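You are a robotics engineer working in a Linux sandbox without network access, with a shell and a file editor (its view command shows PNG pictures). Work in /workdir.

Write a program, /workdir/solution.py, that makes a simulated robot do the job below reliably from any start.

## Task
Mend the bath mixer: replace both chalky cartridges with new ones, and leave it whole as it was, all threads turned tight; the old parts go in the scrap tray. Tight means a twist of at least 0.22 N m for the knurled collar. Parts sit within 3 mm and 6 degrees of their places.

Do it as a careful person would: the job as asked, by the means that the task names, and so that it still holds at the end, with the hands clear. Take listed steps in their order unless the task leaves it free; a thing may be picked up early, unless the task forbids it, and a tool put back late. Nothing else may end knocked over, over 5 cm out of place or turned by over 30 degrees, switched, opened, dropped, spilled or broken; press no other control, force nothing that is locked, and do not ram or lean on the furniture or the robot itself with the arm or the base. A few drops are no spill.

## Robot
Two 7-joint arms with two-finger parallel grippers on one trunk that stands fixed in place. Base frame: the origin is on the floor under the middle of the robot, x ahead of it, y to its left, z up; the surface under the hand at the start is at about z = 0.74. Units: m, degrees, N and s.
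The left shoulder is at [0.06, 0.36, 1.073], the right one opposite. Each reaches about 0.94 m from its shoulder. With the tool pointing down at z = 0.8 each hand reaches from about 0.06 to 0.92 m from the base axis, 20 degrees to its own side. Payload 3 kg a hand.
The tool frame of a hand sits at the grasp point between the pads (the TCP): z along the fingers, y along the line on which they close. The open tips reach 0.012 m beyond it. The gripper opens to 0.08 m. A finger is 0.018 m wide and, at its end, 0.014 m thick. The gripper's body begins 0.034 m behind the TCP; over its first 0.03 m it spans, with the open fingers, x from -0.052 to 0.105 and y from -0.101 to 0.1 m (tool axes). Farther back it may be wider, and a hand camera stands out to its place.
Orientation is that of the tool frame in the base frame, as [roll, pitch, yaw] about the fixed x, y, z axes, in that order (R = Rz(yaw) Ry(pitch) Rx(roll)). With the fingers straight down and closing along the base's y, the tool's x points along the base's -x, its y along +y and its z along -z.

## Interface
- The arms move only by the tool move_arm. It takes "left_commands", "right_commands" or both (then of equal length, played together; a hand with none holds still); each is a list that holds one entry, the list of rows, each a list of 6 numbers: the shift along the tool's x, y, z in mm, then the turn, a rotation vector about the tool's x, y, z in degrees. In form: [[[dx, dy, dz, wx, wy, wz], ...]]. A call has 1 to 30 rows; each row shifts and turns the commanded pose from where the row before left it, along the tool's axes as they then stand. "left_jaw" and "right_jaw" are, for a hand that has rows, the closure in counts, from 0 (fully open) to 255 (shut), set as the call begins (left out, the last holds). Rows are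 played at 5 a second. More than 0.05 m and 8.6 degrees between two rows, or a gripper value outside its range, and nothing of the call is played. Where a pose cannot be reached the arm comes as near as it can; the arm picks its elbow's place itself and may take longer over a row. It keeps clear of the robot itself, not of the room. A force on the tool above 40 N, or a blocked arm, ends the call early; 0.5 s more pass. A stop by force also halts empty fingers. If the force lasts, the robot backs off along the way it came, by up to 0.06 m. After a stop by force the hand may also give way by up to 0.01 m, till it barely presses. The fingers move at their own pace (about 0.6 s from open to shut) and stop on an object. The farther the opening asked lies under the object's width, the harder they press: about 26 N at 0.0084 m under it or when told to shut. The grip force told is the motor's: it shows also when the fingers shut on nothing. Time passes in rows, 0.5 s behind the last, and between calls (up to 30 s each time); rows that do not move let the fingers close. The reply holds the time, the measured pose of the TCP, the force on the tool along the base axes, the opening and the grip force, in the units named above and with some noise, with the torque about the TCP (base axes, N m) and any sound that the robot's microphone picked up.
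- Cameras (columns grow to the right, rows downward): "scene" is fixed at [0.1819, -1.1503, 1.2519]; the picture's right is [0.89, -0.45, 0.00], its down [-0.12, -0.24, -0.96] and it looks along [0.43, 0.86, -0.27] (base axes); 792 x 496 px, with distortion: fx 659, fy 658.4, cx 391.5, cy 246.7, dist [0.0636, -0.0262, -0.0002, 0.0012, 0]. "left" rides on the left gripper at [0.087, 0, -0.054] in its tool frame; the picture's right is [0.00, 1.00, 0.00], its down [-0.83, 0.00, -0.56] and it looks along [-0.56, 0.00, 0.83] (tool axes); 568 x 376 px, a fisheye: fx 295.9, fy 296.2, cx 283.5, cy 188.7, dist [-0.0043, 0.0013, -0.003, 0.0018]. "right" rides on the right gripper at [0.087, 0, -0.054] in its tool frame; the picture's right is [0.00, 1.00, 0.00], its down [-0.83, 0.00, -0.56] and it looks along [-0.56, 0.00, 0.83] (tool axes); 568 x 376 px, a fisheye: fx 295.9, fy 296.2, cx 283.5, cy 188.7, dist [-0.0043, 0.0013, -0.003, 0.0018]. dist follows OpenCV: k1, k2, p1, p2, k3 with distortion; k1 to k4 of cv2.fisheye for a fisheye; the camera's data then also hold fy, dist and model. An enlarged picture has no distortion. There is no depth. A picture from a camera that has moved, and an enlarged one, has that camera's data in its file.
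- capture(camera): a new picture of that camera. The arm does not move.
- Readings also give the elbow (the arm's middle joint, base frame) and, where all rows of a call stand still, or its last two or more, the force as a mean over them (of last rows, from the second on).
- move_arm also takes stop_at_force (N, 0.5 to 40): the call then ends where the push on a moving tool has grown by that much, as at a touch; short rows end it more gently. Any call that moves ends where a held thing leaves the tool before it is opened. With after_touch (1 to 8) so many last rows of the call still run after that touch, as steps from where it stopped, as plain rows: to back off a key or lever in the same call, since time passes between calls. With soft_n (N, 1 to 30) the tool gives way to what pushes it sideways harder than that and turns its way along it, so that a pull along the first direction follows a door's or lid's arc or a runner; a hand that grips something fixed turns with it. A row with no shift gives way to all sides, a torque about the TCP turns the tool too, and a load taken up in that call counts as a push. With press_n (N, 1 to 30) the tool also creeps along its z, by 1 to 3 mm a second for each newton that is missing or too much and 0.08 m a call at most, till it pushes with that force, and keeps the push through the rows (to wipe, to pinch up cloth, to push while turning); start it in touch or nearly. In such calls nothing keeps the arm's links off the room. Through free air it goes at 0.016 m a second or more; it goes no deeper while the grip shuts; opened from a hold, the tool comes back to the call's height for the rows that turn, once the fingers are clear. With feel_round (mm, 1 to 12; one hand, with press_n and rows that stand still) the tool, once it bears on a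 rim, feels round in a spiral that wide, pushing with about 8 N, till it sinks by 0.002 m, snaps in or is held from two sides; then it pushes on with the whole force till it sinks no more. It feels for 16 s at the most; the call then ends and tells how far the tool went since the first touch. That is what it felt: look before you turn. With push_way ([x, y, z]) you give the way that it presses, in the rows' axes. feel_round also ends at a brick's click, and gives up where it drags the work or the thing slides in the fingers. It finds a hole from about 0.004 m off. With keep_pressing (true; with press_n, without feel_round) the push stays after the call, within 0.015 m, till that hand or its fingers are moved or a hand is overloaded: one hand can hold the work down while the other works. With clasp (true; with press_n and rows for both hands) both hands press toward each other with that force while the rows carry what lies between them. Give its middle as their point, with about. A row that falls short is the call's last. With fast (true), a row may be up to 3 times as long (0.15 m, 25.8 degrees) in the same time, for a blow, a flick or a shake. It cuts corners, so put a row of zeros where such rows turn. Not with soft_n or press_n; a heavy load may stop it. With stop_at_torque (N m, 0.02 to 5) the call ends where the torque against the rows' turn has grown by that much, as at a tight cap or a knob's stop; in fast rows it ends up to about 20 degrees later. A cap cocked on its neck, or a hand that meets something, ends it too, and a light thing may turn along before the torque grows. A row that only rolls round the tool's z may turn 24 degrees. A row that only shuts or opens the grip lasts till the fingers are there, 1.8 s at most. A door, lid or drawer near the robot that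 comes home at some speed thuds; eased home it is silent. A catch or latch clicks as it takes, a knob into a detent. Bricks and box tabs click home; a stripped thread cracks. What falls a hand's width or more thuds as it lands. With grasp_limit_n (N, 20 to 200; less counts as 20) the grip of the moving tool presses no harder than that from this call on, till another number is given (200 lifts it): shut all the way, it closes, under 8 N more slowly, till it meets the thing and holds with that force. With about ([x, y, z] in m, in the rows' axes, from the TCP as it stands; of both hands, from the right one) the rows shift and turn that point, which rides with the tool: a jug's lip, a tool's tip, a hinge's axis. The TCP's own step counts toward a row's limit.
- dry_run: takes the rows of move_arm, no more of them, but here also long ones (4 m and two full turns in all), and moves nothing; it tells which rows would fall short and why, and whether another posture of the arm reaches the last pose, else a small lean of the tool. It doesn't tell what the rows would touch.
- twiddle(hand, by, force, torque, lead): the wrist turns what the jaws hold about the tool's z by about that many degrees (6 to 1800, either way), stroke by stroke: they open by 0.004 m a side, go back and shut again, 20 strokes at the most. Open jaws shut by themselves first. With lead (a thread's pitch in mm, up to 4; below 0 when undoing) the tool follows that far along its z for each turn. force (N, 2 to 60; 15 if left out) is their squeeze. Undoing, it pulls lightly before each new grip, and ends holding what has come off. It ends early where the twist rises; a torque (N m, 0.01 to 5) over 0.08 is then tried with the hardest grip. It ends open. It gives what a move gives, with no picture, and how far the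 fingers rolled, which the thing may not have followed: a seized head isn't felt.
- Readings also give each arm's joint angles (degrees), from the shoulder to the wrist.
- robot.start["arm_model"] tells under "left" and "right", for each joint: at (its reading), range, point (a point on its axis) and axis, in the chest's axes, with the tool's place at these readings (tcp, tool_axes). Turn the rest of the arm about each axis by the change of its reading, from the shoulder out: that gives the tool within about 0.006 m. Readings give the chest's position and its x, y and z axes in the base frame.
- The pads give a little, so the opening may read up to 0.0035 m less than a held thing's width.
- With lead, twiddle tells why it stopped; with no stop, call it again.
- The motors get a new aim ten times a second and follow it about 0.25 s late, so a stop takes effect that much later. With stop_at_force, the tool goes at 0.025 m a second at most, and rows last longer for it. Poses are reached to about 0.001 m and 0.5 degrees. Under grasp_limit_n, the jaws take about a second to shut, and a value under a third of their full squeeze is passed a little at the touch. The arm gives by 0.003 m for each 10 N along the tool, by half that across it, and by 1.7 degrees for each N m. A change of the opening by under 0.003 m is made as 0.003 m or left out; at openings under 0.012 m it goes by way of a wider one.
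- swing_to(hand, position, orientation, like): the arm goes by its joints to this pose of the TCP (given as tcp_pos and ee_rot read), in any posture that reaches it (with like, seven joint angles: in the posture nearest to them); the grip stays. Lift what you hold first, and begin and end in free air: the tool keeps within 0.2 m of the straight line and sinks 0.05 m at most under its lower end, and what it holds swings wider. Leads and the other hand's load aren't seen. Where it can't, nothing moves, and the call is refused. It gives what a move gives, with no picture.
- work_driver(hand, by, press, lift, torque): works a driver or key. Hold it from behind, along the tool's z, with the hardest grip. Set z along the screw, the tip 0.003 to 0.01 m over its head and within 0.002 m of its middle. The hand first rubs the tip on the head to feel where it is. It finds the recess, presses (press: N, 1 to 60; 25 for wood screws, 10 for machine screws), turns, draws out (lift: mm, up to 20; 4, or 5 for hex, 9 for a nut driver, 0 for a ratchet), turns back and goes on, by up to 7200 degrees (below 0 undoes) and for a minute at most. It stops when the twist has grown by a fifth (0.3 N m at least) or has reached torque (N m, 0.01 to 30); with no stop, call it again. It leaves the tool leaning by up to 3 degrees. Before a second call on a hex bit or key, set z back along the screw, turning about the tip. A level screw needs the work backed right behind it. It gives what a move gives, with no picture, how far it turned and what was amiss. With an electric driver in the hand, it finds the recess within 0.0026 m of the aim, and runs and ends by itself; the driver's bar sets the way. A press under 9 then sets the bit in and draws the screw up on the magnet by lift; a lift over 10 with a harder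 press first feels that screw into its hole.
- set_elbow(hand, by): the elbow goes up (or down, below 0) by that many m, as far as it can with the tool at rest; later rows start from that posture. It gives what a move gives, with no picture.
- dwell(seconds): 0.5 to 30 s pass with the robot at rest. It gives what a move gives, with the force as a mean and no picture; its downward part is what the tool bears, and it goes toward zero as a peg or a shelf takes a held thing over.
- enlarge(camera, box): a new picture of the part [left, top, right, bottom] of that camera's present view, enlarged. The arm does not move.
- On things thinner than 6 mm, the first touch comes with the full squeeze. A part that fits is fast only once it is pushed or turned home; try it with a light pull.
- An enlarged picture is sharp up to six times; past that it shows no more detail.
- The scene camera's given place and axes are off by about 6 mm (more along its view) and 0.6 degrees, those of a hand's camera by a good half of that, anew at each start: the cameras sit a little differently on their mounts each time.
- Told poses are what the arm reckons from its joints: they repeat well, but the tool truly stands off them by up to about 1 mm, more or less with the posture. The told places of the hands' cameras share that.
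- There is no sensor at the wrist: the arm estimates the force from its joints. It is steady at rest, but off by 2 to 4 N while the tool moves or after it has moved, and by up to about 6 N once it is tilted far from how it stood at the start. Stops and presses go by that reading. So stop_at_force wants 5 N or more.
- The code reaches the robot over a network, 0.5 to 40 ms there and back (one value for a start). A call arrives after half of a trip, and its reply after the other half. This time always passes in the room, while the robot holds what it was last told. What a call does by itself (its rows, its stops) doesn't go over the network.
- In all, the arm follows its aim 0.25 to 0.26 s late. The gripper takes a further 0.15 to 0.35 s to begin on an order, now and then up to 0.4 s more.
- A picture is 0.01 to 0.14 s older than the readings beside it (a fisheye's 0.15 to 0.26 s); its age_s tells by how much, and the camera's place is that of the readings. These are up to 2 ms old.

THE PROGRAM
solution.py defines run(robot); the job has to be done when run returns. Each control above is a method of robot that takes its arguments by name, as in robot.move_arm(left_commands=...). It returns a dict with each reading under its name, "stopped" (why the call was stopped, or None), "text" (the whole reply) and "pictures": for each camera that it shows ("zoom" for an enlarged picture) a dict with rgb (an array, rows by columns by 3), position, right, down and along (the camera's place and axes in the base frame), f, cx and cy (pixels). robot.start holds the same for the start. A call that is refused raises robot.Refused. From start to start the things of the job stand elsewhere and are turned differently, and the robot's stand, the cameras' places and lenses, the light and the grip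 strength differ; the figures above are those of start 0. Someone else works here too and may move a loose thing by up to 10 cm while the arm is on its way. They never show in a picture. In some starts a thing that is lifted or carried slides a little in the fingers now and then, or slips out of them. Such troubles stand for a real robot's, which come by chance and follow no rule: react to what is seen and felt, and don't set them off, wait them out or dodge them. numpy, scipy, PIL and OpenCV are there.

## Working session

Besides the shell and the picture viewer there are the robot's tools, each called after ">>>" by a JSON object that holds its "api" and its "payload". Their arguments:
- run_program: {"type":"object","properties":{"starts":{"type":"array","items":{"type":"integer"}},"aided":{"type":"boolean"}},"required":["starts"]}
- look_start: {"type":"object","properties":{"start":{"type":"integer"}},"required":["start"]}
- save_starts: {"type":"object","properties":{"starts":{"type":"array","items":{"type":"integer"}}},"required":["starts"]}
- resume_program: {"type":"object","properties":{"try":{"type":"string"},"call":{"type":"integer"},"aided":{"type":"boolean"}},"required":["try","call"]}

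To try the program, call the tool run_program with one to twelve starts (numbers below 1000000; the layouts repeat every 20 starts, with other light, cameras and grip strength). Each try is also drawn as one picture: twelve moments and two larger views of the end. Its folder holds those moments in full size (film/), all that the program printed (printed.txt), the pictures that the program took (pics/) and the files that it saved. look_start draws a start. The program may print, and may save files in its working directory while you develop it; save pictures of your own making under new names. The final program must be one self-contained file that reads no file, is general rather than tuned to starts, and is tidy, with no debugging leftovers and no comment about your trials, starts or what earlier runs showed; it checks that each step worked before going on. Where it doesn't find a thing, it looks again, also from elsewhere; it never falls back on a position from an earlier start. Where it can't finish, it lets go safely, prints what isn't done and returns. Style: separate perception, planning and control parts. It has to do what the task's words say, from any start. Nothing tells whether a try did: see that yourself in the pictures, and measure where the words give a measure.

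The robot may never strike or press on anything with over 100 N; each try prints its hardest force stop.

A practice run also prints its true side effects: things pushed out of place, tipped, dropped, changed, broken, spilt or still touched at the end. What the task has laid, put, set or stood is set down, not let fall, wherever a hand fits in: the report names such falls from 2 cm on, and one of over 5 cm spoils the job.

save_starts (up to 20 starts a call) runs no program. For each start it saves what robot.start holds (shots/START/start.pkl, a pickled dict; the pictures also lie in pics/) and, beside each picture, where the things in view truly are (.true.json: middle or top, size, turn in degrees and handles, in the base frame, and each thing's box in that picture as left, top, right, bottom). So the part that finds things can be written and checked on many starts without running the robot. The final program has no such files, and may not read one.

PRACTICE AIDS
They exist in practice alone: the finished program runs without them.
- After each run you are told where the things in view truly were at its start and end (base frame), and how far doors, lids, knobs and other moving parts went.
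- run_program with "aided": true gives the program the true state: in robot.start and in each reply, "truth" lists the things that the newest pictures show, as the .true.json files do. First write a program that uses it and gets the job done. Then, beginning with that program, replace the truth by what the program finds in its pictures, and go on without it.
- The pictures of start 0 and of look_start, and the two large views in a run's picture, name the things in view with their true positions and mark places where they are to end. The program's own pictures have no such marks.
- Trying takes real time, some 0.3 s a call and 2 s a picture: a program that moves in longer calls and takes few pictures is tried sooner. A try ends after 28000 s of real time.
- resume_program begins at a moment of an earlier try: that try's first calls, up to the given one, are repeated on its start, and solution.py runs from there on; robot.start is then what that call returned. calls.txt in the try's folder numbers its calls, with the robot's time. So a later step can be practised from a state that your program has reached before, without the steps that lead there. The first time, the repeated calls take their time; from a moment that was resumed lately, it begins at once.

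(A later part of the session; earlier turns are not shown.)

```bash
cd /workdir && cat src/20_view.py
```

```text
# ======================================================================================================
# Perception: pictures, and shapes fitted to their edges
# ======================================================================================================

class View:
    """A picture and its camera.  `mount` turns the camera's told pose into its true one."""

    def __init__(self, picture, mount=np.eye(4)):
        self.rgb = np.ascontiguousarray(picture["rgb"][..., :3])
        axes = np.array([picture["right"], picture["down"], picture["along"]], float).T
        self.told = pose(picture["position"], Rotation.from_matrix(axes).as_matrix())
        self.place = self.told @ mount
        self.focal = np.array([picture["f"], picture.get("fy", picture["f"])], float)
        self.centre = np.array([picture["cx"], picture["cy"]], float)
        self.fisheye = np.array(picture["dist"], float) if picture.get("model") == "fisheye" else None
        self.size = np.array(self.rgb.shape[1::-1])
        self._maps = {}

    @property
    def eye(self):
        return self.place[:3, 3]

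    def project(self, points, camera=None):
        local = apply(inverse(self.place if camera is None else camera), points)
        if self.fisheye is None:
            return local[..., :2] / np.maximum(local[..., 2:], 1e-6) * self.focal + self.centre
        radius = np.hypot(local[..., :1], local[..., 1:2]) + 1e-12
        angle = np.arctan2(radius, local[..., 2:])
        angle = angle * np.polyval([*self.fisheye[::-1], 1.0], np.minimum(angle, 1.3) ** 2)
        return local[..., :2] * (angle / radius) * self.focal + self.centre

    def rays(self, pixels):
        flat = (np.asarray(pixels, float) - self.centre) / self.focal
        if self.fisheye is None:
            return unit(np.concatenate([flat, np.ones_like(flat[..., :1])], -1)) @ self.place[:3, :3].T
        bent = angle = np.linalg.norm(flat, axis=-1, keepdims=True)
        for _ in range(4):
            angle = bent / np.polyval([*self.fisheye[::-1], 1.0], angle ** 2)
        return np.concatenate([unit(flat) * np.sin(angle), np.cos(angle)], -1) @ self.place[:3, :3].T

    def on_level(self, pixels, height):
        """Where the pixels' rays meet the level plane at that height."""
        rays = self.rays(pixels)
        return self.eye + rays * ((height - self.eye[2]) / np.minimum(rays[..., 2:], -1e-3))

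    def shows(self, pixels, margin=2):
        return ((pixels >= margin) & (pixels <= self.size - 1 - margin)).all(axis=-1)

    def pixel_size(self, point):
        """How many metres one pixel spans at that point."""
        return float(np.linalg.norm(point - self.eye) / self.focal[0])

    def sample(self, image, pixels):
        shape = np.shape(pixels)[:-1] + image.shape[2:]
        if not len(pixels):
            return np.zeros(shape)
        grid = np.asarray(pixels, np.float32).reshape(len(pixels), -1, 2)
        return cv2.remap(image, grid, None, cv2.INTER_LINEAR, borderMode=cv2.BORDER_REPLICATE).reshape(shape)

    def smooth(self):
        return cv2.GaussianBlur(self.rgb.astype(np.float32), (0, 0), 0.7 if self.fisheye is not None else 1.0)

    def tones(self):
        """For each pixel the logarithms of red over green, of blue over green, and of green."""
        red, green, blue = cv2.split(np.log(self.smooth + 8))
        return cv2.merge([red - green, blue - green, green])

    def slopes(self):
        """The picture's slopes along x and y, colour by colour, relative to its brightness."""
        scale = 0.125 * 150.0 / max(float(np.percentile(self.smooth, 60)), 40.0)
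        return [cv2.Sobel(self.smooth, cv2.CV_32F, *order, scale=scale) for order in ((1, 0), (0, 1))]

    def pixels(self):
        return np.stack(np.meshgrid(*map(np.arange, self.size)), -1)

    def silhouette(self, bodies, grow=0):
        """The pixels that the bodies cover, and those within `grow` pixels of them."""
        mask = np.zeros(self.rgb.shape[:2], np.uint8)
        for body in bodies:
            for skin in body.skins(12 * MM):
                skin = skin[(skin - self.eye) @ self.place[:3, 2] > 0.01]
                if len(skin):
                    cv2.fillConvexPoly(mask, cv2.convexHull(np.round(self.project(skin)).astype(np.int32)), 1)
        return cv2.dilate(mask, disc(grow)) > 0

    def slope_across(self, pixels, normals):
        """The strength of an edge at these pixels that runs square to the normals."""
        along_x, along_y = (self.sample(slope, pixels) for slope in self.slopes)
        across = np.linalg.norm(along_x * normals[..., :1] + along_y * normals[..., 1:], axis=-1)
        lengthwise = np.linalg.norm(along_y * normals[..., :1] - along_x * normals[..., 1:], axis=-1)
        return np.maximum(across - lengthwise, 0)

    def edge_maps(self, slack):
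        """For each direction of the normal, how well an edge shows within `slack` pixels (0 to 1)."""
        if slack not in self._maps:
            if slack == 0:
                along_x, along_y = self.slopes
                xx, xy, yy = ((a * b).sum(axis=-1) for a, b in ((along_x, along_x), (along_x, along_y), (along_y, along_y)))
                angles = np.arange(EDGE_DIRECTIONS) * np.pi / EDGE_DIRECTIONS
                across = np.sqrt(np.maximum([c * c * xx + 2 * c * s * xy + s * s * yy
                                             for c, s in zip(np.cos(angles), np.sin(angles))], 0))
                strength = np.maximum(across - np.roll(across, EDGE_DIRECTIONS // 2, axis=0), 0)
                self._maps[0] = saturate(strength).astype(np.float32)
            else:
                self._maps[slack] = np.array([cv2.GaussianBlur(cv2.dilate(layer, disc(slack)), (0, 0), 0.5 * slack)
                                              for layer in self.edge_maps(0)])
        return self._maps[slack]


EDGE_DIRECTIONS = 8
FAINT_EDGE = 4.0       # the slope, in grey levels a pixel, that counts as half an edge


def disc(radius):
    steps = np.arange(-radius, radius + 1)
    return (np.hypot(steps, steps[:, None]) < radius + 0.3).astype(np.uint8)


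def saturate(strength):
    return strength ** 2 / (strength ** 2 + FAINT_EDGE ** 2)


def facing(points, eye, body):
    """Which of the points on the body the body itself does not hide from the eye."""
    steps = np.geomspace(0.5 * MM, 130 * MM, 36)[:, None]
    return ~body.contains(points[:, None] + unit(eye - points)[:, None] * steps, 0.1 * MM).any(axis=1)


def unhidden(points, eye, blockers):
    """Which of the points none of the blockers hides from the eye."""
    reach = np.linalg.norm(eye - points, axis=1)[:, None, None]
    steps = np.minimum(np.r_[0.3, 1, np.arange(2, 40, 2), np.arange(40, 200, 5)][:, None] * MM, reach - 0.03)
    sights, seen = points[:, None] + unit(eye - points)[:, None] * steps, np.ones(len(points), bool)
    for blocker in blockers:
        seen[seen] = ~blocker.contains(sights[seen], 0.0).any(axis=1)
    return seen


class Outline:
    """The edges of a body that a view ought to show, as short pieces."""

    def __init__(self, view, body, blockers=(), spacing=6.0):
        self.view, self.place = view, body.place
        size = view.pixel_size(body.place[:3, 3])
        points, tangents = body.edges(view.eye, max(spacing * size, 0.8 * MM))
        shown = view.shows(view.project(points))
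        shown[shown] = facing(points[shown], view.eye, body)
        seen = unhidden(points[shown], view.eye, blockers)
        points, tangents = points[shown][seen], tangents[shown][seen]
        self.weight = min(1.0, seen.sum() / (0.35 * len(seen) + 1))    # little can be told from a mostly hidden body
        self.local = apply(inverse(body.place), points)
        self.pixels = view.project(points)
        self.normals = unit(view.project(points + 0.05 * MM * tangents) - self.pixels) @ [[0, 1], [-1, 0]]

    def scores(self, places, slack, most=160):
        """How well the picture bears out the outline with the body at each of these nearby poses."""
        if not len(self.local):
            return np.zeros(len(places))
        pick = np.linspace(0, len(self.local) - 1, min(most, len(self.local))).astype(int)
        angles = np.arctan2(self.normals[pick, 1], self.normals[pick, 0])
        layers = np.round(angles / np.pi * EDGE_DIRECTIONS).astype(int) % EDGE_DIRECTIONS
        points = self.local[pick] @ places[:, :3, :3].transpose(0, 2, 1) + places[:, None, :3, 3]
        pixels = np.round(self.view.project(points)).astype(int)
        columns, rows = np.clip(pixels, 0, self.view.size - 1).transpose(2, 0, 1)
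        return self.weight * (self.view.edge_maps(slack)[layers, rows, columns] * self.view.shows(pixels)).mean(axis=1)

    def matches(self, spread):
        """For each piece, how far along its normal the likeliest edge lies, and how much it counts."""
        offsets = np.arange(-np.ceil(3 * spread + 1), np.ceil(3 * spread + 1) + 0.25, 0.5)
        if not len(self.local):
            return np.zeros(0), np.zeros(0)
        normals = self.normals[:, None]
        line = self.pixels[:, None] + offsets[:, None] * normals
        sideways = normals @ [[0, 1], [-1, 0]]
        strength = np.mean([self.view.slope_across(line + step * sideways, normals) for step in (-1.5, 0, 1.5)], axis=0)
        before, peak, after = strength[:, :-2], strength[:, 1:-1], strength[:, 2:]
        exact = offsets[1:-1] + 0.25 * np.clip((after - before) / np.maximum(2 * peak - before - after, 1e-6), -1, 1)
        merit = (peak >= before) * (peak > after) * saturate(peak) * np.exp(-0.5 * (exact / spread) ** 2)
        best = np.arange(len(merit)), (merit * peak ** 0.3).argmax(axis=1)
        return exact[best], merit[best]

    def support(self):
        """The share of the outline that the picture shows."""
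        return float(self.weight * self.matches(1.2)[1].sum() / (len(self.local) + 5))


@dataclass
class Sighting:
    place: np.ndarray
    support: float

    @property
    def good(self):
        return self.support >= 0.45

    @property
    def plain(self):
        """Whether it can be trusted even where the thing was not expected."""
        return self.support >= 0.6


def refine(view, body, pivot, doubt, blockers):
    """Draws the body onto the picture's edges by least squares.

    `doubt` holds the standard deviations of its shifts (mm) along and its turns about the pivot's axes.
    """
    def place(step):
        return pivot @ nudge(step) @ inverse(pivot) @ body.place

    step, doubt = np.zeros(6), np.array(doubt, float)
    for spread in (3.0, 2.0, 2.0, 1.5, 1.2, 1.0):
        outline = Outline(view, Body(body.solids, place(step)), blockers)
        offsets, weights = outline.matches(spread)
        slopes = np.array([((view.project(apply(place(step + 1e-3 * change), outline.local)) - outline.pixels)
                            * outline.normals).sum(axis=1) / 1e-3 for change in np.diag(doubt)]).T
        weights = weights / max(spread, 2.0) ** 2
        stiffness = slopes.T @ (slopes * weights[:, None]) + np.eye(6)
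        step = step + np.linalg.solve(stiffness, slopes.T @ (weights * offsets) - step / doubt) * doubt
    return Sighting(place(step), Outline(view, Body(body.solids, place(step)), blockers).support())


def sweep(outline, axes, reach, step, slack, count):
    """The best few poses on a grid of shifts round the outline's own, each with its score."""
    shifts = lattice(*(np.arange(-np.ceil(most / step), np.ceil(most / step) + 1) * step for most in reach)) @ axes.T
    places = np.tile(outline.place, (len(shifts), 1, 1))
    places[:, :3, 3] += shifts
    scores, best = outline.scores(places, slack), []
    for _ in range(count):
        index = scores.argmax()
        best.append((scores[index], places[index]))
        scores[np.linalg.norm(shifts - shifts[index], axis=1) < 1.8 * step] = 0
    return best


def fit(view, solids, guesses, reach, doubt, blockers=(), pivot=None):
    """Finds the solids in the picture, up to `reach` mm from one of the guessed poses.

    Reach and doubt go by the pivot's axes; without one, by the base's axes at the solids' origin.
    """
    axes, reach = np.eye(3) if pivot is None else pivot[:3, :3], np.array(reach) * MM
    size = view.pixel_size(guesses[0][:3, 3])
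    step = max(2.5 * size, reach.max() / (16 if np.count_nonzero(reach) < 3 else 6))
    slack = int(round(0.7 * step / size))
    rough = [found for guess in guesses
             for found in sweep(Outline(view, Body(solids, guess), blockers), axes, reach, step, slack, 4)]
    rough.sort(key=lambda found: -found[0])
    finer = [sweep(Outline(view, Body(solids, place), blockers), axes, np.minimum(reach, step), step / 3,
                   max(1, slack // 3), 1)[0] for _, place in rough[:8]]
    finer.sort(key=lambda found: -found[0])
    return max((refine(view, Body(solids, place), pose(place[:3, 3]) if pivot is None else pivot, doubt, blockers)
                for _, place in finer[:2]), key=lambda sighting: sighting.support)
```

```bash
cd /workdir && cat src/30_world.py
```

```text
# ======================================================================================================
# Perception: what stands where
# ======================================================================================================

TABLE_HEIGHT = 0.74
WORK_AREA = np.array([[0.25, -0.53], [1.02, 0.56]])


def red(tones):
    return (tones[..., 0] > 0.35) & (tones[..., 1] > -0.5)


def blue(tones):
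    return tones[..., 1] - tones[..., 0] > 0.35


def brass(tones):
    return tones[..., 1] < -0.75


def chalky(tones):
    return tones[..., 1] > -0.4


def wooden(tones):
    return (tones[..., 1] < -0.22) & (tones[..., 1] > -0.75)


def black(tones):
    return (tones[..., 2] < np.log(85)) & (np.abs(tones[..., 1]) < 0.3)


def any_colour(tones):
    return np.ones(tones.shape[:-1], bool)


def in_work_area(points):
    return ((points[..., :2] > WORK_AREA[0]) & (points[..., :2] < WORK_AREA[1])).all(axis=-1)


@dataclass(eq=False)
class Thing:
    """A thing, and where it is thought to be: on the table, or with a holder (a tap, the tray, a hand)."""
    name: str
    kind: Kind
    tint: object = any_colour
    holder: object = None
    local: np.ndarray = None
    lost: bool = True
    rested: np.ndarray = None    # its last pose out of a hand

    @property
    def place(self):
        return self.local if self.holder is None else self.holder.place @ self.local

    @property
    def body(self):
        return Body(self.kind.solids, self.place)

    @property
    def middle(self):
        return apply(self.place, UP * self.kind.height / 2)

    @property
    def tilt(self):
        return angle_between(self.place[:3, 2], UP)

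    @property
    def lying(self):
        return 20 < self.tilt < 160

    def note(self, place, holder=None):
        self.local = place if holder is None else inverse(holder.place) @ place
        self.holder, self.lost = holder, False
        if not isinstance(holder, Hand):
            self.rested = place


@dataclass(eq=False)
class Tap(Thing):
    """One side of the mixer, with the parts that it came with and the cartridge that it is to get."""
    old: Thing = None
    collar: Thing = None
    handle: Thing = None
    new: Thing = None
    handle_turn: float = 0.0
    tight: bool = False

    def bears(self, part, highest=None):
        """Whether the part sits straight on this tap, at its seat or at least no higher than that."""
        if part is None or part.lost or part.holder is not self:
            return False
        twist = wrap(heading(part.local[:3, 0]) - self.handle_turn, part.kind.period) if part.kind.period else 0
        return part.local[2, 3] < (highest or part.kind.seat + 3 * MM) and part.tilt < 4 and abs(twist) < 4


class World:
    """All that is known of the table and the things on it."""

    def __init__(self):
        self.table = TABLE_HEIGHT
        self.mixer = self.leaflet = None
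        self.strays = []
        self.tray, self.block = Thing("scrap tray", TRAYS, black), Thing("spares block", BLOCKS, wooden)
        self.spares = [Thing("new cartridge", CARTRIDGES, brass) for _ in range(2)]
        self.taps = [Tap(f"{name} tap", PILLARS, old=Thing(f"old {name} cartridge", CARTRIDGES, chalky),
                         collar=Thing(f"{name} collar", COLLARS), handle=Thing(f"{name} handle", HANDLES, tint))
                     for name, tint in (("hot", red), ("cold", blue))]
        self.parts = self.spares + [part for tap in self.taps for part in (tap.old, tap.collar, tap.handle)]
        self.things = [self.tray, self.block, *self.parts, *self.taps]

    def place_mixer(self, place):
        """Notes the mixer, whole, at that pose."""
        self.mixer = place
        for tap, side in zip(self.taps, (1, -1)):
            tap.note(place @ pose((0, side * TAP_SPACING / 2, 0)))
            for part in (tap.old, tap.collar, tap.handle):
                part.note(lifted(tap.place, part.kind.seat), tap)

    def lose(self, thing):
        """Keeps only where the thing was last."""
        thing.note(thing.place)
        thing.lost = True

    def faults(self):
        """What is not yet as it should be."""
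        for tap in self.taps:
            if tap.old.lost or tap.old.holder is not self.tray:
                yield f"The {tap.old.name} is not in the scrap tray."
            for name, part in (("new cartridge", tap.new), ("collar", tap.collar), ("handle", tap.handle)):
                if not tap.bears(part):
                    yield f"The {tap.name} has no {name} in its place."
            if not tap.tight:
                yield f"The {tap.collar.name} has not been tightened."

    def held_by(self, holder):
        return [part for part in self.parts if part.holder is holder and not part.lost]

    def stack(self, tap):
        """The tap's pillar and the parts on it, as solids."""
        return (*PILLAR, *(Body(part.kind.solids, part.local) for part in self.held_by(tap)))

    def top(self, tap):
        return Body(self.stack(tap), tap.place).skin()[:, 2].max()

    def loose(self):
        return [thing for thing in self.things if thing not in self.taps and (thing.lost or thing.holder in (None, self.tray))]

    def bodies(self, but=()):
        """All that stands on the table or on the mixer."""
        fixtures = (BOARD, self.mixer), (PIPES, self.mixer), (LEAFLET + LEAFLET_STAND, self.leaflet)
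        fixed = [Body(solids, place) for solids, place in fixtures if place is not None]
        return fixed + [thing.body for thing in self.things
                        if not thing.lost and thing not in but and not isinstance(thing.holder, Hand)]

    def hazards(self):
        """Room to keep out of: round things that are not made out, and over a tap on which a lost part may hang."""
        lost = [part for part in self.parts if part.lost and part.local is not None]
        return self.strays + [Body(PERCH, tap.place) for tap in self.taps
                              if any(level_distance(part.middle, tap.middle) < 0.05 for part in lost)]

    def surfaces(self, but=()):
        """The things on which a part may come to rest, each with the height at which it does and its colour."""
        board = [] if self.mixer is None else [(Body(BOARD, self.mixer), 20 * MM, wooden)]
        others = (self.tray, TRAY_FLOOR), (self.block, BLOCKS.height)
        return board + [(thing.body, height, thing.tint) for thing, height in others
                        if not thing.lost and thing not in but]

    def floor(self, position, but=()):
        """The point under that position at which a part would come to rest."""
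        position = np.array([*position[:2], self.table])
        heights = [height for body, height, _ in self.surfaces(but) if body.distance(position + UP * MM) < 0]
        return position + UP * max(heights, default=0)


class Camera:
    """A hand's camera."""

    def __init__(self, robot, side, tool):
        self.robot, self.side = robot, side
        self.lens = View(robot.start["pictures"][side])
        self.in_tool = inverse(tool) @ self.lens.told
        self.mount = np.eye(4)
        self.table_tone = None

    def wide(self):
        return View(self.robot.capture(camera=self.side)["pictures"][self.side], self.mount)

    def close(self, tool, points, margin):
        """An enlarged picture of the points and of `margin` metres round them."""
        camera = tool @ self.in_tool @ self.mount
        pixels = np.clip(self.lens.project(points, camera), 0, self.lens.size)
        spare = margin / np.linalg.norm(points.mean(axis=0) - camera[:3, 3]) * self.lens.focal[0]
        half = np.clip(np.ptp(pixels, axis=0).max() / 2 + spare, self.lens.size[0] / 12, self.lens.size[1] / 2 - 1)
        middle = np.clip((pixels.min(axis=0) + pixels.max(axis=0)) / 2, half, self.lens.size - half)
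        box = [int(edge) for edge in (*(middle - half), *(middle + half))]
        return View(self.robot.enlarge(camera=self.side, box=box)["pictures"]["zoom"], self.mount)

    def calibrate(self, sightings, foot, doubt):
        """Works out the camera's mount from views of a tap, and tells where the tap's foot truly is.

        The foot is known to within `doubt` mm across the table.
        """
        marks = np.array([[0, 0, 60], [0, 0, 95], [0, 0, 130]]) * MM
        doubts = np.array([3, 3, 3, 0.3, 0.3, 0.3, doubt, doubt, 0.8])

        def misfit(values):
            mount, points = nudge(values[:6]), foot + values[6:] * MM + marks
            errors = [apply(inverse(view.told @ mount), points) - apply(inverse(view.place) @ place, marks)
                      for view, place in sightings]
            return np.r_[np.ravel(errors) / (0.8 * MM), values / doubts]

        values = least_squares(misfit, np.zeros(9), loss="soft_l1").x
        self.mount = nudge(values[:6])
        return foot + values[6:] * MM

    def not_table(self, view, world):
        """Two masks of a wide picture: the work area, and the pixels in it that have not the table's colour."""
        area = in_work_area(view.on_level(view.pixels, world.table))
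        area &= (view.rays(view.pixels) @ view.place[:3, 2] > np.cos(np.radians(58)))
        if self.table_tone is None:
            self.table_tone = np.median(view.tones[area], axis=0)
        off = view.tones - self.table_tone
        return area, area & ((np.hypot(off[..., 0], off[..., 1]) > 0.12) | (off[..., 2] < -0.85))


def blobs(view, mask, height):
    """The middles, at that height, and the areas of the mask's patches that have a sharp edge."""
    mask = cv2.morphologyEx(mask.astype(np.uint8), cv2.MORPH_OPEN, disc(1))
    count, labels, stats, centres = cv2.connectedComponentsWithStats(mask)
    rim = mask > cv2.erode(mask, disc(1))
    sharp = cv2.dilate((np.hypot(*view.slopes).max(axis=-1) > 2 * FAINT_EDGE).astype(np.uint8), disc(1)) > 0
    sharpness = np.bincount(labels[rim & sharp], minlength=count) / np.maximum(np.bincount(labels[rim], minlength=count), 1)
    middles = view.on_level(centres[1:], height)
    return [(middle, area * view.pixel_size(middle) ** 2)
            for middle, area, share in zip(middles, stats[1:, cv2.CC_STAT_AREA], sharpness[1:]) if share > 0.4]


class Sight:
    """Finds things with the hands' cameras, and keeps the world up to date.  It moves nothing."""

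    def __init__(self, world):
        self.world = world
        self.hunches = {}     # for lost things, where the last look showed something like them
        self.glimpses = {}    # for lost things, the sightings that were not plain enough to go by

    def blockers(self, hand, but=()):
        held = [part.body for part in self.world.held_by(hand) if part not in but]
        return [Body(jaws(hand.width), hand.place), *held, *self.world.bodies(but)]

    @staticmethod
    def has_its_colour(view, thing, place, blockers):
        if not thing.kind.marks:
            return True
        marks = Body(thing.kind.marks, place).skin(3 * MM)
        marks = marks[view.shows(view.project(marks))]
        marks = marks[facing(marks, view.eye, Body(thing.kind.solids, place)) & unhidden(marks, view.eye, blockers)]
        return len(marks) < 10 or thing.tint(view.sample(view.tones, view.project(marks))).mean() > 0.4

    def find_mixer(self, hand, view):
        """Looks for a red cap with a blue one at the taps' spacing, and checks the whole shape there."""
        world, height = self.world, HANDLES.seat + HANDLES.height
        blueness = cv2.GaussianBlur(view.tones[..., 1] - view.tones[..., 0], (0, 0), 2)
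        yaws, candidates = np.arange(0, 360, 2), []
        for cap, area in blobs(view, red(view.tones), world.table + height):
            if in_work_area(cap) and 100e-6 < area < 900e-6:
                places = [pose(cap - UP * height, turn("z", yaw)) @ pose((0, -TAP_SPACING / 2, 0)) for yaw in yaws]
                others = view.project([apply(place, (0, -TAP_SPACING / 2, height)) for place in places])
                merits = view.sample(blueness, others) * view.shows(others)
                candidates.append((merits.max() + min(area / 400e-6, 1), places[merits.argmax()]))
        whole = (*BOARD, *PIPES, *(Body(kind.solids, pose((0, side * TAP_SPACING / 2, kind.seat)))
                           for side in (1, -1) for kind in (PILLARS, COLLARS, HANDLES)))
        for _, place in sorted(candidates, key=lambda candidate: -candidate[0])[:3]:
            close = hand.camera.close(hand.place, Body(whole, place).skin(20 * MM), 15 * MM)
            sighting = fit(close, whole, [spun(place, yaw) for yaw in (-6, -3, 0, 3, 6)], (14, 14, 0), (5, 5, 3, 0.3, 0.3, 3),
                           self.blockers(hand))
            if sighting.good:
                return world.place_mixer(pose([*sighting.place[:2, 3], world.table], turn("z", heading(sighting.place[:3, 0]))))

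    def find_leaflet(self, hand, view):
        """Looks for a large white patch with a straight front edge of the leaflet's width."""
        world = self.world
        white = hand.camera.not_table(view, world)[1] & chalky(view.tones) & ~black(view.tones)
        white &= ~view.silhouette(self.blockers(hand), 3)
        white = cv2.morphologyEx(white.astype(np.uint8), cv2.MORPH_OPEN, disc(2))
        _, labels, stats, _ = cv2.connectedComponentsWithStats(white)
        areas = stats[:, cv2.CC_STAT_AREA] * (np.arange(len(stats)) > 0)
        if areas.max() < 500:
            return
        patch = view.on_level(view.pixels[areas[labels] > 0.15 * areas.max()], world.table)
        hull = cv2.approxPolyDP(cv2.convexHull(patch[:, :2].astype(np.float32)), 0.01, True)[:, 0]
        guesses = []
        for start, end in zip(hull, np.roll(hull, -1, axis=0)):
            place = pose([*(start + end) / 2, world.table], turn("z", heading(end - start) + 90))
            if np.linalg.norm(end - start) > 0.25 and apply(inverse(place), view.eye)[0] < 0:
                guesses += [spun(place, yaw) @ pose((0, shift, 0)) for yaw in (-2, 0, 2) for shift in (-0.05, 0, 0.05)]
        if guesses:
            sighting = fit(view, LEAFLET, guesses, (25, 25, 0), (8, 8, 1, 0.2, 0.5, 2), self.blockers(hand))
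            world.leaflet = sighting.place if sighting.good else None

    def recognise(self, hand, thing, spot):
        """The best that an enlarged picture shows of the thing near that spot: standing, lying or leaning."""
        world, kind = self.world, thing.kind
        floor = world.floor(spot, [thing])
        view = hand.camera.close(hand.place, Body(kind.solids, kind.resting(floor)).skin(), 35 * MM)
        blockers = [body for body in self.blockers(hand, [thing]) if body.solids is not TRAY]
        cases = [(floor, (0,), 0.5)] + [(floor, kind.falls, 4)] * bool(kind.falls)
        near = [body for body in world.bodies([thing]) if body.distance(floor + UP * 10 * MM) < 30 * MM]
        if kind.falls and near:
            cases += [(floor * [1, 1, 0] + UP * world.table, (22, 45, 67, 112, 135, 157), 9)]
        best = Sighting(None, 0.0)
        for ground, tilts, doubt in cases:
            guesses = [kind.resting(ground, yaw, tilt) for tilt in tilts
                       for yaw in (range(0, 360, 12) if tilt % 180 else np.arange(0, kind.period or 1, 7.5))]
            sighting = fit(view, kind.solids, guesses, (22, 22, 0), (4, 4, max(1.5, doubt / 2), doubt, doubt, 5), blockers)
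            skin = Body(kind.solids, sighting.place).skin()
            has_room = sum(body.contains(skin, 2 * MM).mean() for body in blockers) < 0.1
            if sighting.support > best.support and has_room and self.has_its_colour(view, thing, sighting.place, blockers):
                best = sighting
            if best.plain:
                break
        return best

    def note_resting(self, thing, place):
        """Notes the thing at that pose, but square on what it rests on if it is nearly so."""
        tray = self.world.tray
        if abs(place[2, 2]) > np.cos(np.radians(3)):
            place = pose(place[:3, 3], turn_onto(place[:3, 2], UP * np.sign(place[2, 2])) @ place[:3, :3])
        thing.note(place)
        gap = thing.body.skin()[:, 2].min() - self.world.floor(thing.middle, [thing])[2]
        in_tray = thing is not tray and not tray.lost and tray.body.distance(np.r_[thing.middle[:2], tray.middle[2]]) < -5 * MM
        thing.note(lifted(place, -gap if abs(gap) < 6 * MM else 0.0), tray if in_tray else None)

    def take_stock(self, hand):
        """Compares a wide picture with the world, and looks closer where they differ."""
        world, view, self.hunches = self.world, hand.camera.wide(), {}
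        if world.mixer is None:
            self.find_mixer(hand, view)
        if world.mixer is None:
            return
        if world.leaflet is None:
            self.find_leaflet(hand, view)
        area, covered = hand.camera.not_table(view, world)

        def in_sight(but=()):
            return area & ~view.silhouette(self.blockers(hand, but), 5)

        def strange():
            return [(spot, size) for spot, size in blobs(view, covered & in_sight(), world.table + 0.02) if size > 150e-6]

        for thing in world.loose():
            free = in_sight([thing, *world.held_by(thing)])
            if not thing.lost:
                own = view.silhouette([thing.body])
                framed = view.shows(view.project(thing.body.skin(20 * MM))).all()
                gone = framed and (own & free).sum() > 0.6 * own.sum() > 0 and covered[own & free].mean() < 0.2
                if not gone and not any(level_distance(spot, thing.middle) < 0.17 for spot, _ in strange()):
                    continue
                thing.lost = gone
            self.search(hand, view, thing, covered, free)
        world.strays = [stray for stray in world.strays if not (view.silhouette([stray]) & in_sight()).any()]
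        world.strays += [Body(STRAY, pose([*spot[:2], world.table])) for spot, _ in strange()]

    def search(self, hand, view, thing, covered, free):
        """Tries the patches of a wide picture that could be the thing, nearest to its last place first."""
        world, kind = self.world, thing.kind
        masks = [(covered & free, 0.0)]
        if thing.lost and thing in world.parts:
            upon = [body for body in self.blockers(hand) if not any(body.solids is flat for flat in (BOARD, TRAY, BLOCK))]
            clear = covered & ~view.silhouette(upon, 3)
            masks += [(clear & view.silhouette([body], 5) & ~tint(view.tones), height)
                      for body, height, tint in world.surfaces()]
        size = np.prod(np.sort(np.ptp(Body(kind.solids, np.eye(4)).skin(), axis=0))[1:])
        tinted = True if kind is HANDLES else thing.tint(view.tones)
        spots = [spot for mask, height in masks for spot, extent in blobs(view, mask & tinted, world.table + height + kind.height / 3)
                 if 0.05 * size < extent < 2.5 * size]
        if thing.local is not None:
            spots.sort(key=lambda spot: level_distance(spot, thing.middle))
        best, tried = Sighting(None, 0.0), []
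        for spot in spots:
            if not best.plain and len(tried) < (4 if thing.lost else 2) and all(level_distance(spot, other) > 0.015 for other in tried):
                tried.append(spot)
                best = max(best, self.recognise(hand, thing, spot), key=lambda sighting: sighting.support)
        if best.plain or best.good and self.seen_twice(thing, best.place, view.eye):
            self.glimpses.pop(thing, None)
            self.note_resting(thing, best.place)
        elif thing.lost and best.support > 0.27:
            self.hunches[thing] = apply(best.place, UP * kind.height / 2)

    def seen_twice(self, thing, place, eye):
        """Notes a faint sighting; tells whether one from elsewhere showed the same."""
        ends = apply(place, np.outer([0, thing.kind.height], UP))
        earlier = self.glimpses.setdefault(thing, [])
        earlier.append((eye, ends))
        return any(np.linalg.norm(eye - other_eye) > 0.04 and np.abs(ends - other_ends).max() < 7 * MM
                   for other_eye, other_ends in earlier)

    def fit_tap(self, hand, view, tap, reach=(5, 5, 0)):
        world = self.world
        guess = pose([*tap.place[:2, 3], world.table], tap.place[:3, :3])
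        return fit(view, world.stack(tap), [guess], reach, (3, 3, 0.8 + reach[2] / 3, 0.3, 0.3, 3),
                   self.blockers(hand, [tap, *world.held_by(tap)]), pivot=lifted(guess, COLLARS.entry))

    def note_tap(self, tap, sighting):
        tap.note(pose(apply(sighting.place, UP * COLLARS.entry) - UP * COLLARS.entry, tap.place[:3, :3]))

    def check(self, hand, thing):
        """Whether an enlarged picture shows the thing about where it is thought to be; notes just where."""
        if thing.holder in self.world.taps:
            return self.check_on_tap(hand, thing, thing.holder)
        view = hand.camera.close(hand.place, thing.body.skin(), 20 * MM)
        blockers = [body for body in self.blockers(hand, [thing, *self.world.held_by(thing)]) if body.solids is not TRAY]
        level = abs(wrap(thing.tilt, 180)) < 3
        turns = range(-42, 43, 6) if thing.kind.period or not level else (0,)
        guesses = [swivelled(thing.place, thing.middle, yaw) for yaw in turns]
        doubt = (3, 3, 0.8, 0.4, 0.4, 4) if level else (3, 3, 1.5, 4, 4, 4)
        sighting = fit(view, thing.kind.solids, guesses, (12, 12, 0), doubt, blockers)
        found = sighting.good and self.has_its_colour(view, thing, sighting.place, blockers)
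        if found:
            self.note_resting(thing, sighting.place)
        return found

    def check_on_tap(self, hand, part, tap):
        """Whether an enlarged picture shows the part on the tap; notes at what height."""
        guess = part.local if part.holder is tap else pose(UP * (part.kind.rest + 10 * MM), turn("z", tap.handle_turn))
        points = Body((*self.world.stack(tap), Body(part.kind.solids, guess)), tap.place).skin()
        view = hand.camera.close(hand.place, points[points[:, 2] > tap.place[2, 3] + 50 * MM], (30 if part.lost else 8) * MM)
        sighting = self.fit_tap(hand, view, tap)
        if sighting.good:
            self.note_tap(tap, sighting)
        blockers = self.blockers(hand, [part])
        centred = tap.place @ pose(UP * guess[2, 3], turn("z", heading(guess[:3, 0])))
        guesses = [spun(centred, yaw) for yaw in (np.arange(-45, 45, 7.5) if part.kind.period else [0])]
        sighting = fit(view, part.kind.solids, guesses, (0, 0, 12), (0.3, 0.3, 2, 1, 1, 4), blockers)
        if sighting.support < 0.55:
            tilts = [turn("z", way) @ turn("y", tilt) @ turn("z", -way) for tilt in (6, 16, 26, 36, 46)
                     for way in np.linspace(0, 360, int(4 + 10 * tilt * part.kind.height), endpoint=False)]
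            guesses = [pose(guess[:3, 3], tilt @ guess[:3, :3]) for guess in guesses[::3] for tilt in tilts]
            askew = fit(view, part.kind.solids, guesses, (8, 8, 20), (2, 2, 2, 5, 5, 5), blockers)
            sighting = askew if askew.support > sighting.support + 0.05 else sighting
        found = sighting.good and self.has_its_colour(view, part, sighting.place, blockers)
        if found:
            part.note(sighting.place, tap)
        return found

    def check_grip(self, hand, part, tap=None):
        """Whether the part shows in the fingers; notes how it sits there, and where the tap under it is."""
        points = part.body.skin()
        if tap is not None:
            points = np.vstack([points, lifted(tap.place, 55 * MM)[:3, 3] + lattice([-0.02, 0.02], [-0.02, 0.02], [0])])
        view = hand.camera.close(hand.place, points, 8 * MM)
        blockers = self.blockers(hand, [part])
        rotation = turn_onto(part.local[:3, 2], part.local[:3, 2] * [1, 0, 1]) @ part.local[:3, :3]
        centred = pose(part.local[:3, 3] * [1, 0, 1], rotation)
        sighting = Sighting(None, 0.0)
        for pitches, reach in (((0,), (3, 1.2, 3)), (range(-48, 49, 6), (14, 0, 22))):
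            if sighting.support < 0.55:
                guesses = [hand.place @ pose(rotation=turn("y", pitch)) @ centred for pitch in pitches]
                other = fit(view, part.kind.solids, guesses, reach, (3, 0.7, 3, 1, 4, 4), blockers, pivot=hand.place)
                sighting = other if other.support > sighting.support + 0.03 else sighting
        if sighting.support < 0.35:
            return False
        part.note(sighting.place, hand)
        if tap is not None:
            sighting = self.fit_tap(hand, view, tap)
            if sighting.good:
                self.note_tap(tap, sighting)
        return True
```

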